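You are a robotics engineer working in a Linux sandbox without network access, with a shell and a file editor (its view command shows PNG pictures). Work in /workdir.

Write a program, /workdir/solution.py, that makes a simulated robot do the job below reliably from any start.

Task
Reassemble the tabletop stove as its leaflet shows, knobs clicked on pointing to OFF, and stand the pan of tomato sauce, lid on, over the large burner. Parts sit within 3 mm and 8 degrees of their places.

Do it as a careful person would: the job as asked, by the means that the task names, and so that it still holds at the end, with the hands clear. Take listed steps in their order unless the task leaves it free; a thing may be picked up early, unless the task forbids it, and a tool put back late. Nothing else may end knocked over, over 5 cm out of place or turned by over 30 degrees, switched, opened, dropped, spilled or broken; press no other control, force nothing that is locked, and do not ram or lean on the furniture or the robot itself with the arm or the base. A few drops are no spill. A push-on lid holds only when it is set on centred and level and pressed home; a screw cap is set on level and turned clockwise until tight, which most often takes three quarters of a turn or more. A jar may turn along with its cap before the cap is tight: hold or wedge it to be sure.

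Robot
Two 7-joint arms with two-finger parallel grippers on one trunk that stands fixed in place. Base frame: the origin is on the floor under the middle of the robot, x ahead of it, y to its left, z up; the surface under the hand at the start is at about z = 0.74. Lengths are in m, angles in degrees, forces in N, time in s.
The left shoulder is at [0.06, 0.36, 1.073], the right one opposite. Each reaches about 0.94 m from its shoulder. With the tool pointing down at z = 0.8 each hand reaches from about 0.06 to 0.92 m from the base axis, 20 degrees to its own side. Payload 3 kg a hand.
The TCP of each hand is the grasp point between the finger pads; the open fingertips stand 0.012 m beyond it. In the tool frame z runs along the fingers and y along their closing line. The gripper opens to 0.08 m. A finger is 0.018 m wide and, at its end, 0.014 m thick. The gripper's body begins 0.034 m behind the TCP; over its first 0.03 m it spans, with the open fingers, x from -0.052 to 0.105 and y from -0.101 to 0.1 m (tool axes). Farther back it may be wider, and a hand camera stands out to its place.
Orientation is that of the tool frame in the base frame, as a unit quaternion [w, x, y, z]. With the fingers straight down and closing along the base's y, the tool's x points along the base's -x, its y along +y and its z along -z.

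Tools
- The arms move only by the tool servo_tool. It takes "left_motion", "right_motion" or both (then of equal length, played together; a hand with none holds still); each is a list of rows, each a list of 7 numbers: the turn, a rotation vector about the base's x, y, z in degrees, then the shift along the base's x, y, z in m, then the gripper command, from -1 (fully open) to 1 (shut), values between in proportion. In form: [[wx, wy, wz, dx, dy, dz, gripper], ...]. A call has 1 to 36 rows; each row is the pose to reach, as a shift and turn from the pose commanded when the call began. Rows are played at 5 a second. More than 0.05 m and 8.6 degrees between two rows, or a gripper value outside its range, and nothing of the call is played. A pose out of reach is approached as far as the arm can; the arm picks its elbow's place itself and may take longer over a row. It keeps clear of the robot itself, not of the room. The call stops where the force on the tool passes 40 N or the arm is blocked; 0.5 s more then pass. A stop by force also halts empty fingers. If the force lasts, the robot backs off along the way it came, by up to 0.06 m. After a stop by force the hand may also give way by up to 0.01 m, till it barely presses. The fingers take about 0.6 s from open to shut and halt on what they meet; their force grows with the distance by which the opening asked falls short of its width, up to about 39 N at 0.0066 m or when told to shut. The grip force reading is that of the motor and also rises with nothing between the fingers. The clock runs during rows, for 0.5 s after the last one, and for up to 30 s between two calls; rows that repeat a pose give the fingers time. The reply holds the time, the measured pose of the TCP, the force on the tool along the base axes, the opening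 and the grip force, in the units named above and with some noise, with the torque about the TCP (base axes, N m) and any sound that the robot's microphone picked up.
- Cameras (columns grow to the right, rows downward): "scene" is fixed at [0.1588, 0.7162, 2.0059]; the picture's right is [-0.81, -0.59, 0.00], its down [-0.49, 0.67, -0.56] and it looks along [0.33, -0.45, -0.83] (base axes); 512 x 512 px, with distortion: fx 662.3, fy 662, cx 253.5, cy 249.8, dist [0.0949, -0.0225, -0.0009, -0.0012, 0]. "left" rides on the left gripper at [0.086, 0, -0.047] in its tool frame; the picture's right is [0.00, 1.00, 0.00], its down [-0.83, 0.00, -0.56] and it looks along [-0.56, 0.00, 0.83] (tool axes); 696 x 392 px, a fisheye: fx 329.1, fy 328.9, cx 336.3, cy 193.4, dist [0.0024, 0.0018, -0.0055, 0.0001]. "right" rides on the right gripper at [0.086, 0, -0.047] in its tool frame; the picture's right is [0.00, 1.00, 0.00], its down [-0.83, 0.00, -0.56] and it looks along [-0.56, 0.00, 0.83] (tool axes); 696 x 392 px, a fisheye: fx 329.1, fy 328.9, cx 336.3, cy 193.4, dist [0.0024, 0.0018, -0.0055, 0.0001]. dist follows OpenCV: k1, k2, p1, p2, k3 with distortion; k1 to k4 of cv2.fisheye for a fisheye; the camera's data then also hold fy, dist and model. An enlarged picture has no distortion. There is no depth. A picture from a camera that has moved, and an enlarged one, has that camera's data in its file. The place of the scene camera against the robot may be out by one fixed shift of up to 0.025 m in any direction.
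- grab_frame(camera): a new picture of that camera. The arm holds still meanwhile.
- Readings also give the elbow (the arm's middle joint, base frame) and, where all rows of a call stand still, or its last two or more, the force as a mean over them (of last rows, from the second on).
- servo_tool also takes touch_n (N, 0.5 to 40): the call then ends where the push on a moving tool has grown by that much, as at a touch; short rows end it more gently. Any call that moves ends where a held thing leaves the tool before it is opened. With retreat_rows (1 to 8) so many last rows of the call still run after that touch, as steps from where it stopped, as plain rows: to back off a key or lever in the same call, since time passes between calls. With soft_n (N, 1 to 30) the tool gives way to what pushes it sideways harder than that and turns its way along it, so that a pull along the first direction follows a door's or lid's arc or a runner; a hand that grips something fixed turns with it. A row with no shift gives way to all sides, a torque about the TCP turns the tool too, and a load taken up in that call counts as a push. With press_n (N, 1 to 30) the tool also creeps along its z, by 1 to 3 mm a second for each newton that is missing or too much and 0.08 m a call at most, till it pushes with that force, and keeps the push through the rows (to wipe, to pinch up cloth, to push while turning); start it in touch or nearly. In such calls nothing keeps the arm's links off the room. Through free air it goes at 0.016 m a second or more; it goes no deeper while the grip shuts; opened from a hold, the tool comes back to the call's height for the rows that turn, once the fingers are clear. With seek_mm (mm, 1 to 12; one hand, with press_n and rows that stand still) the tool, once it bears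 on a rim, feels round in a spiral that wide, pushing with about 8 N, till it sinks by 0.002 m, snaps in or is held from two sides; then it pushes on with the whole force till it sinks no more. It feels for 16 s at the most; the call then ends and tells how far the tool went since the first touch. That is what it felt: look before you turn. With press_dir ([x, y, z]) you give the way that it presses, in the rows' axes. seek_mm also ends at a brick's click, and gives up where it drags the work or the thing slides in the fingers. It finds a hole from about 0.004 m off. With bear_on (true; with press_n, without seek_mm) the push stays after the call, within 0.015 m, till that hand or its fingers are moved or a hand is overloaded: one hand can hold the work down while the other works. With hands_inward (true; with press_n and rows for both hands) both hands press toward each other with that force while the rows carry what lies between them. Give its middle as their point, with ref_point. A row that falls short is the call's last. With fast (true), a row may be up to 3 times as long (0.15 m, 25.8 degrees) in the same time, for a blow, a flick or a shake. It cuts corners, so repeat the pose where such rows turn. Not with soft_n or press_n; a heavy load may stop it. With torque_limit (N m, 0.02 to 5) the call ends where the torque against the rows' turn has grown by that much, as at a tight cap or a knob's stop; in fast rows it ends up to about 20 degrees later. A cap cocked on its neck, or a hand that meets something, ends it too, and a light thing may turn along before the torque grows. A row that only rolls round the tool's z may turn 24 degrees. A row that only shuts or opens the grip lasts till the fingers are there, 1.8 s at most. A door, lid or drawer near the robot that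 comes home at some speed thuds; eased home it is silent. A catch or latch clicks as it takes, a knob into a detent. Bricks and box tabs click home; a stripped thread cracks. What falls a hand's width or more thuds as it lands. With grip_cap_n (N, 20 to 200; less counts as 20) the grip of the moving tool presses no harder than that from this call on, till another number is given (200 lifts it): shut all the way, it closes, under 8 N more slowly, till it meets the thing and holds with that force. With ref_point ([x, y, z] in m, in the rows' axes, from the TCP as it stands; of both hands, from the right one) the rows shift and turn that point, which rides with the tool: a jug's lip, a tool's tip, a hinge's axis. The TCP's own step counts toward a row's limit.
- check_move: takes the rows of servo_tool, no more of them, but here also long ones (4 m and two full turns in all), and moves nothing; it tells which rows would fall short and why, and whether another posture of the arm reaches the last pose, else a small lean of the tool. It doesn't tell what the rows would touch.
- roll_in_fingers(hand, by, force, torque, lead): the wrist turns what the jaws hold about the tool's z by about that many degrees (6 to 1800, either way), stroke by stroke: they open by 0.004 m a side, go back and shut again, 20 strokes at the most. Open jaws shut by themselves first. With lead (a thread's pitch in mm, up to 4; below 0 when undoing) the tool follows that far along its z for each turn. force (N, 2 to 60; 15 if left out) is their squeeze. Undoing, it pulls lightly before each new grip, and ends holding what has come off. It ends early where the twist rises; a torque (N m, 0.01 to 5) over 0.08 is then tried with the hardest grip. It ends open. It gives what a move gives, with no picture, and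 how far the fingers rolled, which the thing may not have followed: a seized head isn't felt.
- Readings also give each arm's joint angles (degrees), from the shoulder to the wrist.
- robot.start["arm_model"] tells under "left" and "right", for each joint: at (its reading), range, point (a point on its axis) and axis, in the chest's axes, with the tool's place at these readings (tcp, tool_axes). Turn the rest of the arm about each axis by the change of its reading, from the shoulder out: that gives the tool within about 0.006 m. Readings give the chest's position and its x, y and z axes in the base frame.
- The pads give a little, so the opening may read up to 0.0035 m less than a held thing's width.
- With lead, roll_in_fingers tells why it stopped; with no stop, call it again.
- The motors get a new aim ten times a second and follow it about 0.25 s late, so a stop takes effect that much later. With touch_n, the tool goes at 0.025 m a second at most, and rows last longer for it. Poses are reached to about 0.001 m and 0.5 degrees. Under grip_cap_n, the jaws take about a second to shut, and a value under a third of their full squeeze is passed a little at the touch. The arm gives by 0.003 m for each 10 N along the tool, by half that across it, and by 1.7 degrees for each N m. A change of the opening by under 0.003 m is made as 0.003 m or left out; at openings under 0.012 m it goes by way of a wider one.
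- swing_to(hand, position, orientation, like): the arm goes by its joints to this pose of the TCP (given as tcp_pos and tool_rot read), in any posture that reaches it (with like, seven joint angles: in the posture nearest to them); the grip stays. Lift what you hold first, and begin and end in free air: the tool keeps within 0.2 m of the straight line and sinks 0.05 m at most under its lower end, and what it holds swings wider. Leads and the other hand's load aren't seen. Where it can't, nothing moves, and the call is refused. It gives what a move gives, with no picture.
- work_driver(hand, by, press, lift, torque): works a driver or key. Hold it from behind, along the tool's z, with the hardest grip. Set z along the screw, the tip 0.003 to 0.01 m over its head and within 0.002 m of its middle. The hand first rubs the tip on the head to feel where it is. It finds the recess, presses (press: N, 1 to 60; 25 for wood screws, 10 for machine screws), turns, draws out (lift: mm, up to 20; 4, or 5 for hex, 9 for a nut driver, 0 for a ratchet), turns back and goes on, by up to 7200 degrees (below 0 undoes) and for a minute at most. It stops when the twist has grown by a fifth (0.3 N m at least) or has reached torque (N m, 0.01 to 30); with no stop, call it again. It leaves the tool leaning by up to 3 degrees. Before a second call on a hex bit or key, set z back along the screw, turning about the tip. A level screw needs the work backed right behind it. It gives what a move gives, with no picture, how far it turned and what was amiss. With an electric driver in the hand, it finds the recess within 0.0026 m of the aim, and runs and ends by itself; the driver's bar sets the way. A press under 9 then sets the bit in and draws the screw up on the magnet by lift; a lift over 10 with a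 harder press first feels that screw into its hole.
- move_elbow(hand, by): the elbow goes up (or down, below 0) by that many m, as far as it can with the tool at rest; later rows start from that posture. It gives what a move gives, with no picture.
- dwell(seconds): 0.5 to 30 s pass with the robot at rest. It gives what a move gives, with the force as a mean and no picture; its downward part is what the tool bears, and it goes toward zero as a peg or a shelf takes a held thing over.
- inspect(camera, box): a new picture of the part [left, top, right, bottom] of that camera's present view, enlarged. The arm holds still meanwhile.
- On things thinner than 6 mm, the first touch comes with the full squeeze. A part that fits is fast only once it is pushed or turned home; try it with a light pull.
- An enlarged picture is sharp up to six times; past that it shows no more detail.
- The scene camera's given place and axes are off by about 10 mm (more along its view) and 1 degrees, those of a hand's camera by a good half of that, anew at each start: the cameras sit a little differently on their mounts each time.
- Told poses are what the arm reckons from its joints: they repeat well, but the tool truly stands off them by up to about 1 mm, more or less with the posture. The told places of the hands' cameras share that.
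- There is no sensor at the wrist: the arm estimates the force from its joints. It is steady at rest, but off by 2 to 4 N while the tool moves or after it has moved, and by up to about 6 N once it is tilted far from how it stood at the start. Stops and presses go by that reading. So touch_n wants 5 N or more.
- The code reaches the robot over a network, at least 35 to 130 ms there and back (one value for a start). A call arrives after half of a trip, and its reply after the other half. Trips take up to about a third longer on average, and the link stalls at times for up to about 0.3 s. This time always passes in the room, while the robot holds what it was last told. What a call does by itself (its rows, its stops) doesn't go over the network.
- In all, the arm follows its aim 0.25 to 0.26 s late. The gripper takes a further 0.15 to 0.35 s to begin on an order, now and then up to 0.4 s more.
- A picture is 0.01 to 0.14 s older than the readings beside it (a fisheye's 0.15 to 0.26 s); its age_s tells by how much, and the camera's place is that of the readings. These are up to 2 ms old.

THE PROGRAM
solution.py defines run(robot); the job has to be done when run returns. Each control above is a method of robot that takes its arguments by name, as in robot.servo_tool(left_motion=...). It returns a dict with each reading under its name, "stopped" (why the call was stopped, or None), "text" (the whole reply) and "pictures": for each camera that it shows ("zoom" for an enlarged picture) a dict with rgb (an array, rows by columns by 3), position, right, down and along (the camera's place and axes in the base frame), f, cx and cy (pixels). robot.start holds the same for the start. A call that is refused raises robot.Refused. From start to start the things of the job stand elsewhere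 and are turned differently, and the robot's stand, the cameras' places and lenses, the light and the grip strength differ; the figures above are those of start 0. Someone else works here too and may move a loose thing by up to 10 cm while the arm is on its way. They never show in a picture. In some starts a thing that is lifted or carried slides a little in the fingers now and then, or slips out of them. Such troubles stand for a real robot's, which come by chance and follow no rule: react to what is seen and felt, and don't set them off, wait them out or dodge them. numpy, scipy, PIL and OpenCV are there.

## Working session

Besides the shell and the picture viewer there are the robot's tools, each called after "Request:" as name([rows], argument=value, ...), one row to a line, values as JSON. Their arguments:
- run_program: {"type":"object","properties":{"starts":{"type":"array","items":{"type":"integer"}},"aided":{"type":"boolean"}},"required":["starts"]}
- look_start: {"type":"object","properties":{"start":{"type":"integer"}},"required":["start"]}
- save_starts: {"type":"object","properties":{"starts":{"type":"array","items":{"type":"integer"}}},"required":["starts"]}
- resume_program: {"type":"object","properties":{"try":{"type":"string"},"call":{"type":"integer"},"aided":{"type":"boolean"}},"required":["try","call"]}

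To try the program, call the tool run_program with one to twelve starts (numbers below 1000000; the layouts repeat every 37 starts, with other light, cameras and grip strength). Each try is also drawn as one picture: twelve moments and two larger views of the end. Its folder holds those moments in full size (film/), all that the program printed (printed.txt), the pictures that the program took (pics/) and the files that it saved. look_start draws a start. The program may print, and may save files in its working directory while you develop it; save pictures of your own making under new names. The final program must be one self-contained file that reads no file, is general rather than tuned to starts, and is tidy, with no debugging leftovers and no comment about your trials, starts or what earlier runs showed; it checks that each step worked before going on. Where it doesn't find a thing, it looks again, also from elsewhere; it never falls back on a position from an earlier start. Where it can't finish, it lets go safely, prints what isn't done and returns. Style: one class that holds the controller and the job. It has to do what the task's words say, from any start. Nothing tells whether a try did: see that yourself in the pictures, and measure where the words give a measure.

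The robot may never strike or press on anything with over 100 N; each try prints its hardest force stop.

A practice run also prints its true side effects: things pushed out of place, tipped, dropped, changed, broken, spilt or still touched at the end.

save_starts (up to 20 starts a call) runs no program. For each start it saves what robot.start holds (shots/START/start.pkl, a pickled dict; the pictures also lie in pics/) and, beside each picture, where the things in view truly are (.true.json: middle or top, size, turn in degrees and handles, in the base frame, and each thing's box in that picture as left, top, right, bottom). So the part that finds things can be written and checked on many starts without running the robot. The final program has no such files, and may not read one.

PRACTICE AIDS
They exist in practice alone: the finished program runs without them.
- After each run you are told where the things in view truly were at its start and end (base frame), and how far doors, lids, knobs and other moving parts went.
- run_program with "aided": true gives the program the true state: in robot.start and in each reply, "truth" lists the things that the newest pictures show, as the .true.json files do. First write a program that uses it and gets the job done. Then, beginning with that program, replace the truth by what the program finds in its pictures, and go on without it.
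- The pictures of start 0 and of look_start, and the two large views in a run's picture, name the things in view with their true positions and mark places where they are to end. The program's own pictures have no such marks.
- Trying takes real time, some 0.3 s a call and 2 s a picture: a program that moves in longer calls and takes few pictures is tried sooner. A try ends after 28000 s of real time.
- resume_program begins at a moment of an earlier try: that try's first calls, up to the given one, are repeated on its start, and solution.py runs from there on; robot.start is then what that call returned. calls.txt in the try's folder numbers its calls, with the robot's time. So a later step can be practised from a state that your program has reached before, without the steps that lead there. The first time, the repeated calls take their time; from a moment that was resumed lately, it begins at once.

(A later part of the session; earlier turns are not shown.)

```bash
cd /workdir && cat src/b_vision.py src/c_room.py
```

```text
# ---------------------------------------------------------------- seeing

MOUNT = frame(-0.086, 0, 0.047, 0, 55.8) @ np.array([[0, 0, 1, 0], [1, 0, 0, 0], [0, 1, 0, 0], [0, 0, 0, 1.0]])
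RESTING = (5 * MM, 5 * MM, 1 * MM, 0.1, 0.1, 20)  # how far a pose may be off: x, y, z and the turns about them
IN_HAND = (1 * MM, 0.7 * MM, 1.5 * MM, 1.5, 4, 4)


def view_of(picture, hand_pose, mount, gap):
    """A hand camera's picture, as logarithms of brightness and colour, with what it takes to measure in it."""
    rgb = picture["rgb"].astype(np.float32)
    red, green, blue = np.moveaxis(np.log(rgb + 0.12 * rgb.mean() + 2), -1, 0)
    fisheye = picture.get("model") == "fisheye"
    return Record(image=np.dstack([(red + green + blue) / 3, 1.2 * (red - blue), 1.2 * (red - green)]), rgb=picture["rgb"],
                  focal=np.array([picture["f"], picture.get("fy", picture["f"])]),
                  centre=np.array([picture["cx"], picture["cy"]]) - ((0.55, 0.8) if fisheye else 0.5),
                  lens=np.array(picture["dist"][:4]) if fisheye else None,
                  hand=hand_pose, camera=hand_pose @ mount, fingers=hand_shape(gap)[:6], blurred={})


def project(view, points):
    local = (points - view.camera[:3, 3]) @ view.camera[:3, :3]
    if view.lens is None:
        return local[..., :2] / np.maximum(local[..., 2:], 1e-3) * view.focal + view.centre
    off_axis = norm(local[..., :2], axis=-1, keepdims=True) + 1e-9
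    angle = np.minimum(np.arctan2(off_axis, local[..., 2:]), 1.5)
    angle = angle * np.polyval([*view.lens[::-1], 1], angle ** 2)
    return local[..., :2] / off_axis * angle * view.focal + view.centre


def in_picture(view, pixels):
    height, width = view.image.shape[:2]
    inside = ((pixels > 3) & (pixels < (width - 4, height - 4))).all(-1)
    return inside if view.lens is None else inside & (norm(pixels - view.centre, axis=-1) < 0.47 * width)


def pixel_size(view, point):
    return norm(point - view.camera[:3, 3]) / view.focal[0]


def sample(view, points, blur=0.0):
    """The picture's values at a two-way array of points, blurred over that many pixels."""
    level = int(round(2 * np.log2(max(blur, 0.7))))
    if level not in view.blurred:
        view.blurred[level] = cv2.GaussianBlur(view.image, (0, 0), 2 ** (level / 2))
    pixels = project(view, points).astype(np.float32)
    return cv2.remap(view.blurred[level], pixels[..., 0], pixels[..., 1], cv2.INTER_LINEAR,
                     borderMode=cv2.BORDER_REPLICATE)


def outline(view, solids, pose, others=()):
    """The points of a shape's edges that the view should show, and the direction across the edge at each."""
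    camera = view.camera[:3, 3]
    eye = apply(inv(pose), camera)
    points, tangents, marked = edges(solids, eye)
    across = unit(np.cross(tangents, points - eye))
    beside = first_hit(solids, eye, np.vstack([points, points + 0.4 * MM * across, points - 0.4 * MM * across]))
    straight, left, right = beside.reshape(3, -1)
    keep = (straight > norm(points - eye, axis=1) - 0.4 * MM) & (marked | np.isinf(left) | np.isinf(right))
    points, across = apply(pose, points[keep]), across[keep] @ pose[:3, :3].T
    keep = in_picture(view, project(view, points))
    for other, other_pose in [(view.fingers, view.hand), *others]:
        if keep.any():
            both = np.vstack([points[keep] + 0.8 * MM * across[keep], points[keep] - 0.8 * MM * across[keep]])
            hit = first_hit(other, apply(inv(other_pose), camera), apply(inv(other_pose), both))
            keep[keep] = (hit > norm(both - camera, axis=1) - 2 * MM).reshape(2, -1).all(0)
    return points[keep], across[keep]


def contrast(view, points, across, step):
    """From 0 to 1, how clear an edge the picture has at these points."""
    step = max(step, pixel_size(view, points.reshape(-1, 3).mean(0)))
    blur = 0.5 * step / pixel_size(view, points.reshape(-1, 3).mean(0))
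    change = norm(sample(view, points + step * across, blur) - sample(view, points - step * across, blur), axis=-1)
    return change ** 2 / (change ** 2 + 0.25 ** 2)


def best_shift(views, solids, pose, reach, others=(), axes=np.eye(3)[:2]):
    """The pose, slid along two axes by up to reach to where its outline meets most edges."""
    steps = np.linspace(-reach, reach, 25)
    shifts = np.stack(np.meshgrid(steps, steps), -1).reshape(-1, 1, 2) @ axes
    score = -norm(shifts[:, 0], axis=1) / reach * 0.01
    for view in views:
        points, across = outline(view, solids, pose, others)
        every = len(points) // 200 + 1
        if len(points):
            score += contrast(view, points[::every] + shifts, across[::every], reach / 12).mean(1)
    return frame(*shifts[score.argmax(), 0]) @ pose


def best_turn(views, solids, pose, turns, others=()):
    """The pose, turned by that of the angles at which its outline meets most edges."""
    def score(turn):
        total = 0
        for view in views:
            points, across = outline(view, solids, pose @ frame(yaw=turn), others)
            if len(points):
                total += (contrast(view, points[None], across, 0.8 * MM) - 0.3).sum()
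        return total
    return pose @ frame(yaw=max(turns, key=score))


def edge_offsets(view, points, across, reach):
    """How far across from each point the picture's edge lies, and from 0 to 1 how clear it is."""
    pixel = pixel_size(view, points.mean(0))
    step = max(reach / 12, 0.7 * pixel)
    count = max(int(round(reach / step)), 4)
    offsets = np.arange(-count - 1, count + 2) * step
    profile = sample(view, points[:, None] + offsets[:, None] * across[:, None], 0.8 * step / pixel)
    slope = norm(profile[:, 2:] - profile[:, :-2], axis=-1)
    offsets, rows = offsets[1:-1], np.arange(len(points))
    peaks = np.pad((slope[:, 1:-1] >= slope[:, :-2]) & (slope[:, 1:-1] > slope[:, 2:]), ((0, 0), (1, 1)))
    best = (peaks * np.sqrt(slope) * np.exp(-0.8 * (offsets / offsets[-1]) ** 2))[:, 1:-1].argmax(1) + 1
    before, peak, after = (slope[rows, best + i] for i in (-1, 0, 1))
    fine = np.clip(0.5 * (after - before) / np.maximum(2 * peak - before - after, 1e-6), -0.5, 0.5)
    return offsets[best] + fine * step, peaks[rows, best] * peak ** 2 / (peak ** 2 + 0.06 ** 2)


def fit(views, solids, pose, spread=RESTING, others=(), reaches=(2.5, 1.5, 1.0, 0.7, 0.5), pivot=None):
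    """Settle a shape's outline onto the edges in the views.

    The spread tells how far the pose may be off, along and about the axes of the pivot (the shape's
    own frame if there is none). Gives the pose, the share of the outline that was found, the number
    of points looked for, and the information that the pictures hold about the pose.
    """
    pivot = pose if pivot is None else pivot
    prior = np.diag(np.r_[spread[:3], np.radians(spread[3:])] ** -2)
    shape_in_pivot, twist = inv(pivot) @ pose, np.zeros(6)
    for reach in np.multiply(reaches, MM):
        rows, offsets, clear, noise = [np.zeros((0, 6))], [[]], [[]], [[]]
        moved = pivot @ twisted(twist)
        for view in views:
            points, across = outline(view, solids, moved @ shape_in_pivot, others)
            if len(points):
                offset, strength = edge_offsets(view, points, across, reach)
                way = across @ moved[:3, :3]
                rows.append(np.c_[way, np.cross(apply(inv(moved), points), way)])
                offsets.append(offset)
                clear.append(strength)
                noise.append(np.full(len(points), max(0.2 * reach, 0.6 * pixel_size(view, points.mean(0)))))
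        rows, offsets, clear, noise = (np.concatenate(part) for part in (rows, offsets, clear, noise))
        change = np.zeros(6)
        for scale in (3, 2, 1, 1, 1):
            miss = (offsets - rows @ change) / noise
            weighted = rows.T * clear / (1 + (miss / scale) ** 2) / noise ** 2 / 8
            information = weighted @ rows
            change = np.linalg.solve(information + prior, weighted @ offsets - prior @ twist)
        twist += change
    found = (clear * np.exp(-(miss / 3) ** 2)).sum() / max(len(clear), 1)
    return Record(pose=pivot @ twisted(twist) @ shape_in_pivot, found=found, points=len(clear), information=information)


def fit_held(view, solids, hold):
    """Fit a part between the fingers, where it may have slid down or swivelled since it was last seen."""
    best = fit([view], solids, view.hand @ hold, IN_HAND, pivot=view.hand)
    to_beat, axes = best.found + 0.08, np.array([UP, 0.25 * view.hand[:3, 0]])
    for swivel in range(-18, 19, 6):
        guess = best_shift([view], solids, raised(view.hand, -3 * MM) @ frame(pitch=swivel) @ hold, 6 * MM, axes=axes)
        other = fit([view], solids, guess, IN_HAND, pivot=view.hand)
        if other.found > to_beat and other.points > 0.8 * best.points:
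            best, to_beat = other, other.found
    return best


def fit_stove(view, guess):
    """Fit the stove in the view of a camera whose place on its mount is not known well yet."""
    guesses = [best_shift([view], FITTINGS, frame(z=height * MM) @ guess, 0.03) for height in range(-18, 19, 6)]
    fits = [fit([view], FITTINGS, pose, (0.01, 0.01, 0.01, 1, 1, 3), reaches=(5, 4, 3, 2.5, 1.5, 1, 0.7, 0.5)) for pose in guesses]
    return max(fits, key=lambda one: one.found)


def calibrate(views, fits):
    """The correction to a camera's mount that makes all views agree on where the stove is, and that pose."""
    play = np.diag(np.r_[[0.25 * MM] * 3, [np.radians(0.06)] * 3] ** 2)
    weights = [np.linalg.cholesky(inv(inv(one.information + np.eye(6)) + play)).T for one in fits]

    def misfit(x):
        correction, stove = twisted(x[:6]), fits[0].pose @ twisted(x[6:])
        seen = [view.camera @ correction @ inv(view.camera) @ one.pose for view, one in zip(views, fits)]
        errors = [weight @ twist_of(inv(stove) @ pose) for weight, pose in zip(weights, seen)]
        level = np.r_[(stove[2, 3] - TABLE - STOVE_HEIGHT) / MM, stove[2, :2] / 0.002]
        return np.concatenate([*errors, level, x[:6] / 0.02])

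    result = least_squares(misfit, np.zeros(12), loss="soft_l1", f_scale=2.0, x_scale=1e-3)
    return twisted(result.x[:6]), fits[0].pose @ twisted(result.x[6:]), np.sqrt(np.mean(result.fun ** 2))


# ---------------------------------------------------------------- keeping clear

CELL = 2 * MM
MAP_CORNER, MAP_SHAPE = np.array([0.3, -0.72]), (395, 730)
MARGINS = np.array([2, 4, 7, 11, 18]) * MM
COUNTER_Y, COUNTER_TOP, WALL_X = -0.675, 0.92, 1.07
LEAFLET_SLOPE, LEAFLET_HEIGHT, CLUTTER_HEIGHT = 2.15, 0.29, 0.025
TURN_STRETCHES = ((0, 1), (0.15, 0.85), (0.3, 0.7), (0.1, 0.6), (0.4, 0.9))


def footprints(shapes):
    """A map of the heights that the shapes reach."""
    heights = np.zeros(MAP_SHAPE, np.float32)
    pieces = [apply(pose, edges([solid], spacing=6 * MM)[0] if solid.radius else skin([solid], 1.0))
              for solids, pose in shapes for solid in solids]
    for piece in sorted(pieces, key=lambda points: points[:, 2].max()):
        corners = np.round((piece[:, 1::-1] - MAP_CORNER[::-1]) / CELL * 16).astype(np.int32)
        cv2.fillConvexPoly(heights, cv2.convexHull(corners), float(piece[:, 2].max()), shift=4)
    return heights


def relief(shapes, clutter):
    """Maps of the height of all that stands on and by the table, one grown by each of the margins."""
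    x, y = MAP_CORNER[:, None, None] + CELL * np.indices(MAP_SHAPE)
    heights = np.max([footprints(shapes), (TABLE + clutter) * (clutter > 0), COUNTER_TOP * (y < COUNTER_Y), 2 * (x > WALL_X)], 0)
    cells = np.arange(-9, 10) * CELL
    return [cv2.dilate(heights.astype(np.float32), np.uint8(np.hypot(cells[:, None], cells) <= margin + 1e-6)) + 0.7 * margin
            for margin in MARGINS]


def heights_under(heights, points):
    cells = np.clip(np.round((points[..., :2] - MAP_CORNER) / CELL).astype(int), 0, np.subtract(MAP_SHAPE, 1))
    return heights[cells[..., 0], cells[..., 1]]


def clearance(maps, poses, points):
    """For each pose, the widest margin that all its points keep; 0 if they keep none."""
    kept, left = np.zeros(len(poses)), np.arange(len(poses))
    for margin, heights in zip(MARGINS, maps):
        placed = apply(poses[left], points)
        left = left[(placed[..., 2] > heights_under(heights, placed)).all(1)]
        kept[left] = margin
    return kept


def routes(hand, start, goal, maps, points):
    """Ways between two stances: up, over everything, down. Each leg is an array of stances.

    The ways bow toward the shoulder by different amounts, and turn the hand over different stretches.
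    """
    along = np.linspace(0, 1, 41)[:, None]
    for (early, late), bow in product(TURN_STRETCHES, (0, 0.05, 0.1, 0.17, 0.25, 0.33)):
        over = start + (goal - start) * np.c_[along, along, along, ramp(along, early, late), along, along]
        over[:, :2] -= bow * np.sin(np.pi * along) * unit(over[:, :2] - SHOULDERS[hand][:2])
        placed = apply(frame_of(over), points)
        floor = np.maximum(heights_under(maps[-1], placed), TABLE + 0.015)
        needed = over[:, 2] + (floor - placed[..., 2]).max(1)
        over[:, 2] = np.linspace(max(start[2], needed.max()), max(goal[2], needed.max()), len(over))
        legs = [np.linspace(start, over[0], 5), over, np.linspace(over[-1], goal, 5)]
        slack = posture(hand, frame_of(np.vstack(legs))).slack
        short = min(0.5, slack[0], slack[-1]) - slack.min()
        cost = 10 * max(short, 0) + bow + 2 * max(needed.max() - 0.93, 0) + 0.1 * (1 - late + early)
        yield Record(legs=legs, cost=cost, reachable=slack.min() > min(LEAST_SLACK, slack[0] - 0.1))


def best_route(*request):
    found = []
    for route in routes(*request):
        found.append(route)
        if len(found) % 6 == 0 and min(route.cost for route in found) < 0.5:
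            break
    return min(found, key=lambda route: route.cost)
```

```bash
cd /workdir && cat src/d_find.py src/e_plan.py
```

```text
# ---------------------------------------------------------------- finding things

COLOURS = ("grey", "dark", "pale", "brass", "red")

# What gives each kind away from above: a ring of a colour, with its height and radii in mm, and the least score.
LOOKS = {"tube": ("brass", 14, 0, 6, 0.25), "knob": ("dark", 11, 0, 16, 0.25), "stand": ("dark", 4, 53, 61, 0.18),
         "pan": ("red", 21, 0, 62, 0.12), "lid": ("grey", 7, 62, 72, 0.35),
         **{f"{size} crown": ("pale", 14, 8, r, 0.17) for size, (r, _) in SIZES.items()},
         **{f"{size} cap": ("dark", 8, 0, r, 0.35) for size, (r, _) in SIZES.items()}}
SYMMETRY = {"knob": 360, "stand": 90, "pan": 360, **{f"{size} crown": 360 for size in SIZES}}  # the others are round


def colours(values, wood):
    """From 0 to 1, how much of each colour a picture's values have, against those of the bare table."""
    bright, warm, red = np.moveaxis(values - wood, -1, 0)
    grey, dim, red = ramp(-warm, 0.15, 0.4), ramp(-bright, 0.35, 0.65), ramp(red, 0.35, 0.6)
    return dict(zip(COLOURS, (grey, grey * dim, grey * (1 - dim), ramp(warm, 0.12, 0.4) * (1 - red), red)))


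def top_view(view, height, corner, shape, cell, shapes=()):
    """The picture laid out on a level plane, x down its rows, and how well it shows each place there."""
    points = np.dstack([*(np.reshape(corner, (2, 1, 1)) + cell * np.indices(shape)), np.full(shape, height)])
    hidden = np.zeros(view.image.shape[:2], np.uint8)
    for solids, pose, rim in [*((*shape, 7) for shape in shapes), (view.fingers, view.hand, 41)]:
        own = np.zeros_like(hidden)
        for solid in solids:
            cv2.fillConvexPoly(own, cv2.convexHull(project(view, apply(pose, edges([solid])[0])).astype(np.int32)), 1)
        hidden |= cv2.dilate(own, np.ones((rim, rim)))
    pixels = project(view, points).astype(np.float32)
    shown = in_picture(view, pixels) & (cv2.remap(hidden, pixels[..., 0], pixels[..., 1], cv2.INTER_NEAREST) == 0)
    steepness = unit(view.camera[:3, 3] - points)[..., 2]
    values = sample(view, points, 0.5 * cell / pixel_size(view, np.r_[view.camera[:2, 3], height]))
    return values, (shown * (steepness > 0.35) * steepness ** 4).astype(np.float32)


def spot_stove(view):
    """The likeliest pose of the stove in a view: a pale top with three dark burners on the wood."""
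    cell, corner, height = 5 * MM, np.array([0.2, -0.65]), TABLE + STOVE_HEIGHT
    image, shown = top_view(view, height, corner, (160, 230), cell)
    image[shown == 0] = np.median(image[shown > 0], 0)
    grid = np.dstack([*(np.indices((111, 111)) - 55) * cell, np.zeros((111, 111))])
    best = Record(score=-1)
    for yaw in np.arange(-45, 46, 3):
        x, y, _ = np.moveaxis(apply(frame(yaw=-yaw), grid), -1, 0) / MM
        beyond = np.maximum(abs(x) - 105, abs(y) - 220)
        burner = np.min([np.hypot(x - BURNER_X, y - at) for _, at in SIZES.values()], 0)
        patterns = [(1, beyond > 0, beyond < 35), (0, np.digitize(burner, (23, 52)), beyond < -5)]
        score = sum(cv2.matchTemplate(np.ascontiguousarray(image[..., channel]), pattern.astype(np.float32),
                                      cv2.TM_CCOEFF_NORMED, mask=mask.astype(np.float32)).clip(-1, 1)
                    for channel, pattern, mask in patterns)
        peak = np.unravel_index(np.nan_to_num(score, nan=-1).argmax(), score.shape)
        if score[peak] > best.score:
            best = Record(score=score[peak], pose=frame(*corner + cell * np.add(peak, 55), height, yaw))
    return best.pose


def table_colours(view, height, shapes):
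    """Maps of the colours that a view shows at a height over the table, and of how well it shows them."""
    values, shown = top_view(view, TABLE + height, MAP_CORNER, MAP_SHAPE, CELL, shapes)
    seen = values[shown > 0]
    counts, bins = np.histogram(seen[:, 1], np.arange(0.5, 1.5, 0.05))
    wood = np.median(seen[abs(seen[:, 1] - bins[counts.argmax()]) < 0.15], 0)
    return colours(values, wood), shown


def hints(views, kind, shapes, count):
    """The places on the table that look most like a kind of part, with their scores from 0 to 1."""
    colour, height, inner, outer, _ = LOOKS[kind]
    maps = [table_colours(view, height * MM, shapes) for view in views]
    shown = sum(weights for _, weights in maps)
    likeness = sum(found[colour] * weights for found, weights in maps) / (shown + 1e-6)
    around = max(outer + 10, 36)
    cells = np.arange(-around, around + 1, CELL / MM)
    radius = np.hypot(cells[:, None], cells)
    score, found = np.zeros(MAP_SHAPE, np.float32), []
    for weight, low, high in ((1, inner, outer), (-2, outer + 2, around), (-0.7, inner - 10, inner - 2)):
        kernel = ((low <= radius) & (radius <= high)).astype(np.float32)
        kernel /= max(kernel.sum(), 1)
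        score += weight * cv2.filter2D(likeness, -1, kernel) / np.maximum(cv2.filter2D(np.sign(shown), -1, kernel), 0.6)
    for _ in range(count):
        peak = np.unravel_index(score.argmax(), score.shape)
        if score[peak] > 0.2:
            found.append((score[peak], MAP_CORNER + CELL * np.array(peak)))
        cv2.circle(score, peak[::-1], int((outer + 6) * MM / CELL), 0, -1)
    return found


def clutter(views, shapes):
    """A map of the heights of whatever else is on the table.

    Small things are taken to be low; large ones, like a leaflet, to lean back from their near edge.
    """
    maps = [table_colours(view, 4 * MM, shapes) for view in views]
    foreign = np.array([np.where(shown > 0, found["grey"] + found["brass"] + found["red"], np.nan) for found, shown in maps])
    y = MAP_CORNER[1] + CELL * np.arange(MAP_SHAPE[1])
    taken = np.uint8((np.fmin.reduce(foreign) > 0.5) & (y > COUNTER_Y + 0.03))
    taken = cv2.morphologyEx(taken, cv2.MORPH_OPEN, np.ones((3, 3)))
    large = cv2.morphologyEx(cv2.morphologyEx(taken, cv2.MORPH_CLOSE, np.ones((7, 7))), cv2.MORPH_OPEN, np.ones((25, 50)))
    depth = np.cumsum(np.maximum.accumulate(large), axis=0) * CELL
    return np.maximum(taken * CLUTTER_HEIGHT, np.minimum(depth * LEAFLET_SLOPE, LEAFLET_HEIGHT))


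def settle(views, kind, pose, others, reach=8 * MM):
    """Fit a part that stands within reach of a pose, however it is turned."""
    solids = SHAPES[kind]
    round_part = [solid for solid in solids if solid.radius]
    pose = best_shift(views, round_part, pose, reach, others)
    if kind in SYMMETRY:
        pose = fit(views, round_part, pose, others=others, reaches=(2.5, 1.5)).pose
        pose = best_turn(views, solids, pose, np.arange(0, SYMMETRY[kind], 2 if kind == "pan" else 5), others)
    return fit(views, solids, pose, others=others)


def best_views(views, point, shapes, count=3):
    """The nearest of the views that show a point."""
    def shows(view):
        eye = view.camera[:3, 3]
        return in_picture(view, project(view, point)) and all(
            first_hit(solids, apply(inv(pose), eye), apply(inv(pose), point[None]))[0] > norm(point - eye)
            for solids, pose in [(view.fingers, view.hand), *shapes])
    return sorted(filter(shows, views), key=lambda view: norm(point - view.camera[:3, 3]))[:count]


# ---------------------------------------------------------------- choosing grips

HOVER = 0.07
FINGER_PLAY = 8 * MM  # how much wider than a part the fingers come down
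STOPOVERS = [(0.42, 0.12), (0.42, -0.02), (0.42, -0.16), (0.4, 0.26), (0.38, -0.3)]
FROM_TIP = frame(-9 * MM, 0, 12 * MM)  # the hand's frame as seen from the fingertips' lower edge when it leans
PITCHES = (-8, -4, 0, 4, 8, 12, 16, 20, 25, 30, 35, 40)


def grips(width, low, yaws=(0,), cost=0.0, pitches=PITCHES, at=(0, 0), stiff=1.0, lead=0):
    """Ways to hold a part: the hand's poses in the part's frame, and what each costs.

    The fingers close on a width at a spot given by radius and bearing, their lowest corner low above
    the part's underside. The stiffer the grip, the less the hand likes to lean; when it does, it
    bears on the part up to lead nearer to that corner. These lengths are in mm.
    """
    yaw, pitch = (np.ravel(values) for values in np.meshgrid(yaws, pitches))
    lean = np.sin(np.radians(pitch))
    tip = frame(at[0] * MM, 0, (low + (9 - lead * abs(lean)) * abs(lean)) * MM, yaw, pitch)
    return Record(width=width * MM, poses=frame(yaw=at[1]) @ tip @ frame(-lead * MM * lean, 0, 12 * MM),
                  cost=cost + stiff * ((pitch - 3) / 25) ** 2)


def crown_grips(r):
    """Best is a grip that shows the fork to the camera, and none may pinch the fork itself."""
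    beside = np.arange(-50, 51, 10)
    return [grips(2 * r, 2, beside), grips(2 * r, 2, beside + 180, cost=1.5), grips(2 * r, 7, np.arange(0, 360, 10), cost=6),
            grips(2 * r, 1.5, np.arange(125, 236, 5), cost=3, pitches=(28, 31, 34, 37), lead=-6)]


GRIPS = {
    "tube": [grips(14, 14.5, lead=10)],
    **{f"{size} crown": crown_grips(r) for size, (r, _) in SIZES.items()},
    **{f"{size} cap": [grips(2 * r, 1.5, stiff=2, lead=10)] for size, (r, _) in SIZES.items()},
    "knob": [grips(11.2, 13.7, (0, 180)), grips(28.5, 13.7, (-90, 90), cost=3)],
    "stand": [grips(6, 40.5, (180,), at=(40, 45)), grips(6, 40.5, (0,), cost=0.5, at=(40, 45))],
    "pan": [grips(20, 16, pitches=(33,), at=(92, 0), stiff=0)],
    "lid": [grips(27.5, 23)],
}


def effort(hand, poses, width, maps):
    """What it costs to have the open hand at these poses, infinite where it cannot be, and its yaw there."""
    arm, lifted = posture(hand, poses), posture(hand, raised(poses, HOVER))
    slack = np.minimum(arm.slack, lifted.slack)
    able = (slack > 0) & (abs(arm.yaw - lifted.yaw) < 1)
    able[able] = clearance(maps, frame(*arm.wrist[able].T), skin([ring(45, (-45, 0))], 0.02)) > 0
    room = clearance(maps, poses[able], skin(hand_shape(width + FINGER_PLAY), 4 * MM))
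    sight = clearance(maps, poses[able], np.linspace(MOUNT[:3, 3], (-0.035, 0, 0.01), 12))
    cost = np.full(slack.shape, np.inf)
    cost[able] = np.where(room > 0, 3 * MM / (room + 1e-9), np.inf) + 1.5 * (sight == 0)
    return cost + np.maximum(2 - slack, 0) ** 2 / 3, arm.yaw


def load_points(kind, hold, gap):
    """Points that cover a hand and the part that it holds."""
    return np.vstack([skin(hand_shape(gap), 6 * MM), apply(hold, skin(SHAPES[kind], 6 * MM))])


def plan_carry(kind, origin, target, maps):
    """The best way to take a part from one pose to another in one grip: the hand and its two poses."""
    turns = frame(yaw=np.arange(0, 360, SYMMETRY.get(kind, 10)))
    options = []
    for hand, ways in product(HANDS, GRIPS[kind]):
        takes, puts = (pose @ turns @ ways.poses[:, None] for pose in (origin, target))
        (take, take_yaw), (put, put_yaw) = (effort(hand, poses, ways.width, maps) for poses in (takes, puts))
        cost = ways.cost[:, None, None] + take[:, :, None] + put[:, None] + abs(take_yaw[:, :, None] - put_yaw[:, None]) / 200
        cost += norm(target[:3, 3] - origin[:3, 3])
        for way, i, j in zip(*np.unravel_index(np.argsort(cost, None)[:4], cost.shape)):
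            options.append(Record(cost=cost[way, i, j], hand=hand, width=ways.width, take=takes[way, i],
                                  origin=origin, target=target @ turns[j] @ inv(turns[i]), put=puts[way, j]))
    for option in sorted((option for option in options if option.cost < np.inf), key=lambda option: option.cost):
        ends = [stance_for(option.hand, raised(pose, 0.03)) for pose in (option.take, option.put)]
        if best_route(option.hand, *ends, maps, load_points(kind, inv(option.take) @ origin, option.width)).reachable:
            return option
    return Record(cost=np.inf)


def plan_stopover(kind, origin, target, spots, maps):
    """The best carry to one of the spots from where one more carry gets the part to its target."""
    best = Record(cost=np.inf)
    for spot in spots:
        second = plan_carry(kind, spot, target, maps)
        if second.cost < best.cost:
            first = plan_carry(kind, origin, spot, maps)
            if first.cost + second.cost < best.cost:
                best = Record(**{**vars(first), "cost": first.cost + second.cost})
    return best


def best_push(poses, cost, results, maps):
    """The best of the runs of poses that shut fingers could follow, with the hand for it and its result."""
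    options = []
    for hand in HANDS:
        own, yaw = effort(hand, poses, -FINGER_PLAY, maps)
        own = np.where(abs(np.diff(yaw)).max(1) < 90, own.max(1) + cost, np.inf)
        options.append(Record(cost=own.min(), hand=hand, poses=poses[own.argmin()], result=results[own.argmin()]))
    return min(options, key=lambda option: option.cost)


def plan_swing(pan, turn, maps, maps_with_pan):
    """The best way to push the pan's handle round by an angle."""
    side = np.sign(turn)
    radius, slant, pitch = (np.ravel(values) for values in np.meshgrid(
        np.arange(90, 165, 10) * MM, np.arange(-50, 51, 10), np.arange(1, 41, 3)))
    # The fingers' lowest edge passes 8 mm under the handle's top, 4 mm clear of its side.
    clear = (13 + 14 * abs(np.sin(np.radians(slant))) + 8 * np.tan(np.radians(pitch))) * MM
    ways = frame(radius, -side * clear, 33 * MM, side * 90 + slant, pitch) @ FROM_TIP
    poses = pan @ frame(yaw=np.linspace(0, turn + 2 * side, 6)) @ ways[:, None]
    cost = 15 * (0.16 - radius) + abs(slant) / 40 + pitch / 50
    cost[clearance(maps_with_pan, raised(poses[:, 0], 8 * MM), skin(hand_shape(0), 4 * MM)) == 0] = np.inf
    return best_push(poses, cost, [pan @ frame(yaw=turn)] * len(poses), maps)


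def plan_draw(pan, maps):
    """The best way to draw the pan nearer, the fingers hooked just inside its rim and well above the sauce."""
    bearings = np.arange(120, 241, 15)
    toward = frame(*pan[:3, 3], bearings)
    poses = toward[:, None] @ frame(np.linspace(45, 100, 6) * MM, 0, 35 * MM, 0, 20) @ FROM_TIP
    results = toward @ frame(39 * MM) @ inv(toward) @ pan
    free = clearance(maps, results, skin(SHAPES["pan"], 6 * MM)) > 0
    return best_push(poses, np.where(free, abs(bearings - 180) / 60, np.inf), results, maps)


def plan_push(pan, maps, maps_with_pan):
    """The way to push the pan so that a hand can take it by its handle, if it needs that and there is one."""
    turns, (ways,) = np.arange(-60, 61, 3), GRIPS["pan"]
    poses = pan @ frame(yaw=turns) @ ways.poses[0]
    cost = np.min([effort(hand, poses, ways.width, maps)[0] for hand in HANDS], 0) + abs(turns) / 60 + 0.8 * (turns != 0)
    best = turns[cost.argmin()] if cost.min() < np.inf else 0
    plans = [plan_swing(pan, turn, maps, maps_with_pan) for turn in (best, 0.7 * best, 0.4 * best) if abs(turn) >= 3]
    if cost[turns == 0] == np.inf:
        plans.append(plan_draw(pan, maps))
    return next((plan for plan in plans if plan.cost < np.inf), None)
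```

```bash
cd /workdir && cat dev/build.sh dev/logwrap.py dev/sum.py && dev/build.sh && mkdir -p bak/v4 && cp src/* bak/v4/ && ls runs | tail -12
```

```text
#!/bin/bash
cd /workdir
if [ "$1" = clean ]; then cat src/[a-z]_*.py | grep -v '# dbg$' > solution.py; else cat src/[a-z]_*.py dev/logwrap.py > solution.py; fi
python3 -c "import ast;ast.parse(open('solution.py').read())"; wc -l solution.py


# ---- development only: log of the calls
_run = run
np.set_printoptions(suppress=True, precision=3, linewidth=200, legacy="1.25")
def show(p): return np.r_[p[:3,3]*1000,np.degrees(np.arctan2(p[1,0],p[0,0])),tilt_of(p)].round(1)
_calls = []
def log(*a):
    with open("dbg.txt", "a") as f: print(f"[{len(_calls)}]", *a, file=f)
def run(robot):
    import pickle, traceback
    log = _calls
    class Logged:
        start = robot.start
        Refused = robot.Refused
        def __getattr__(self, name):
            def call(**kw):
                try:
                    r = getattr(robot, name)(**kw)
                except robot.Refused as e:
                    log.append((name, kw, {"refused": str(e)})); raise
                s = dict(r)
                s["pictures"] = {c: {k: v for k, v in p.items() if k != "rgb"} for c, p in r.get("pictures", {}).items()}
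                log.append((name, kw, s))
                return r
            return call
    try:
        _run(Logged())
    except Exception:
        import traceback
        with open('dbg.txt','a') as f: traceback.print_exc(file=f)
        print(traceback.format_exc()[-300:])
    finally:
        pickle.dump((robot.start, log), open("log.pkl", "wb"))
import sys,re,pickle,glob,numpy as np
for d in sys.argv[1:]:
    L=open(d+'/dbg.txt').read().split('\n'); st,log=pickle.load(open(d+'/log.pkl','rb'))
    ch=[l for l in L if 'CHECK' in l]
    v=[[float(x) for x in re.findall(r'-?\d+\.?\d*',l.split('CHECK')[1])] for l in ch]
    print('==',d,len(log),'calls; checks',len(ch),'max xy',max([round(np.hypot(*x[:2]),1) for x in v],default=0),'min found',min([x[6] for x in v],default=0),'jams',sum('short' in l and 3<float(l.split('short')[1].split()[0]) for l in L),'seeks',sum('seek_mm' in kw for _,kw,_ in log))
    for k,l in enumerate(L):
        if 'TROUBLE' in l or 'Error' in l or 'miss' in l: 
            i=int(l[1:].split(']')[0]) if l[0]=='[' else 0; x=''
            if 'slipped' in l:
                n,kw,r=log[i-1]; h=[q[:-7] for q in kw if q.endswith('_motion')][0]; x=f"at {np.round(r[h+'_tcp_pos'],2)} {r.get('heard','')}"
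            print('  ',l[:110],x)
        if l.split(']')[-1].startswith(' found') and int(l[1:].split(']')[0])>50: print('     ',l[:90])
        if 'hold' in l and '[' in l[5:]:
            x=[float(x) for x in re.findall(r'-?\d+\.?\d*',l.split('hold')[1])]
            if np.abs(x[:3]).max()>1.6 or np.abs(x[3:6]).max()>2.5 or x[6]<0.55: print('     ',l[:90])
1455 solution.py
014_start5
014_start7
015_start10
015_start19
015_start20
015_start24
015_start27
015_start31
015_start5
015_start6
015_start8
015_start9
```

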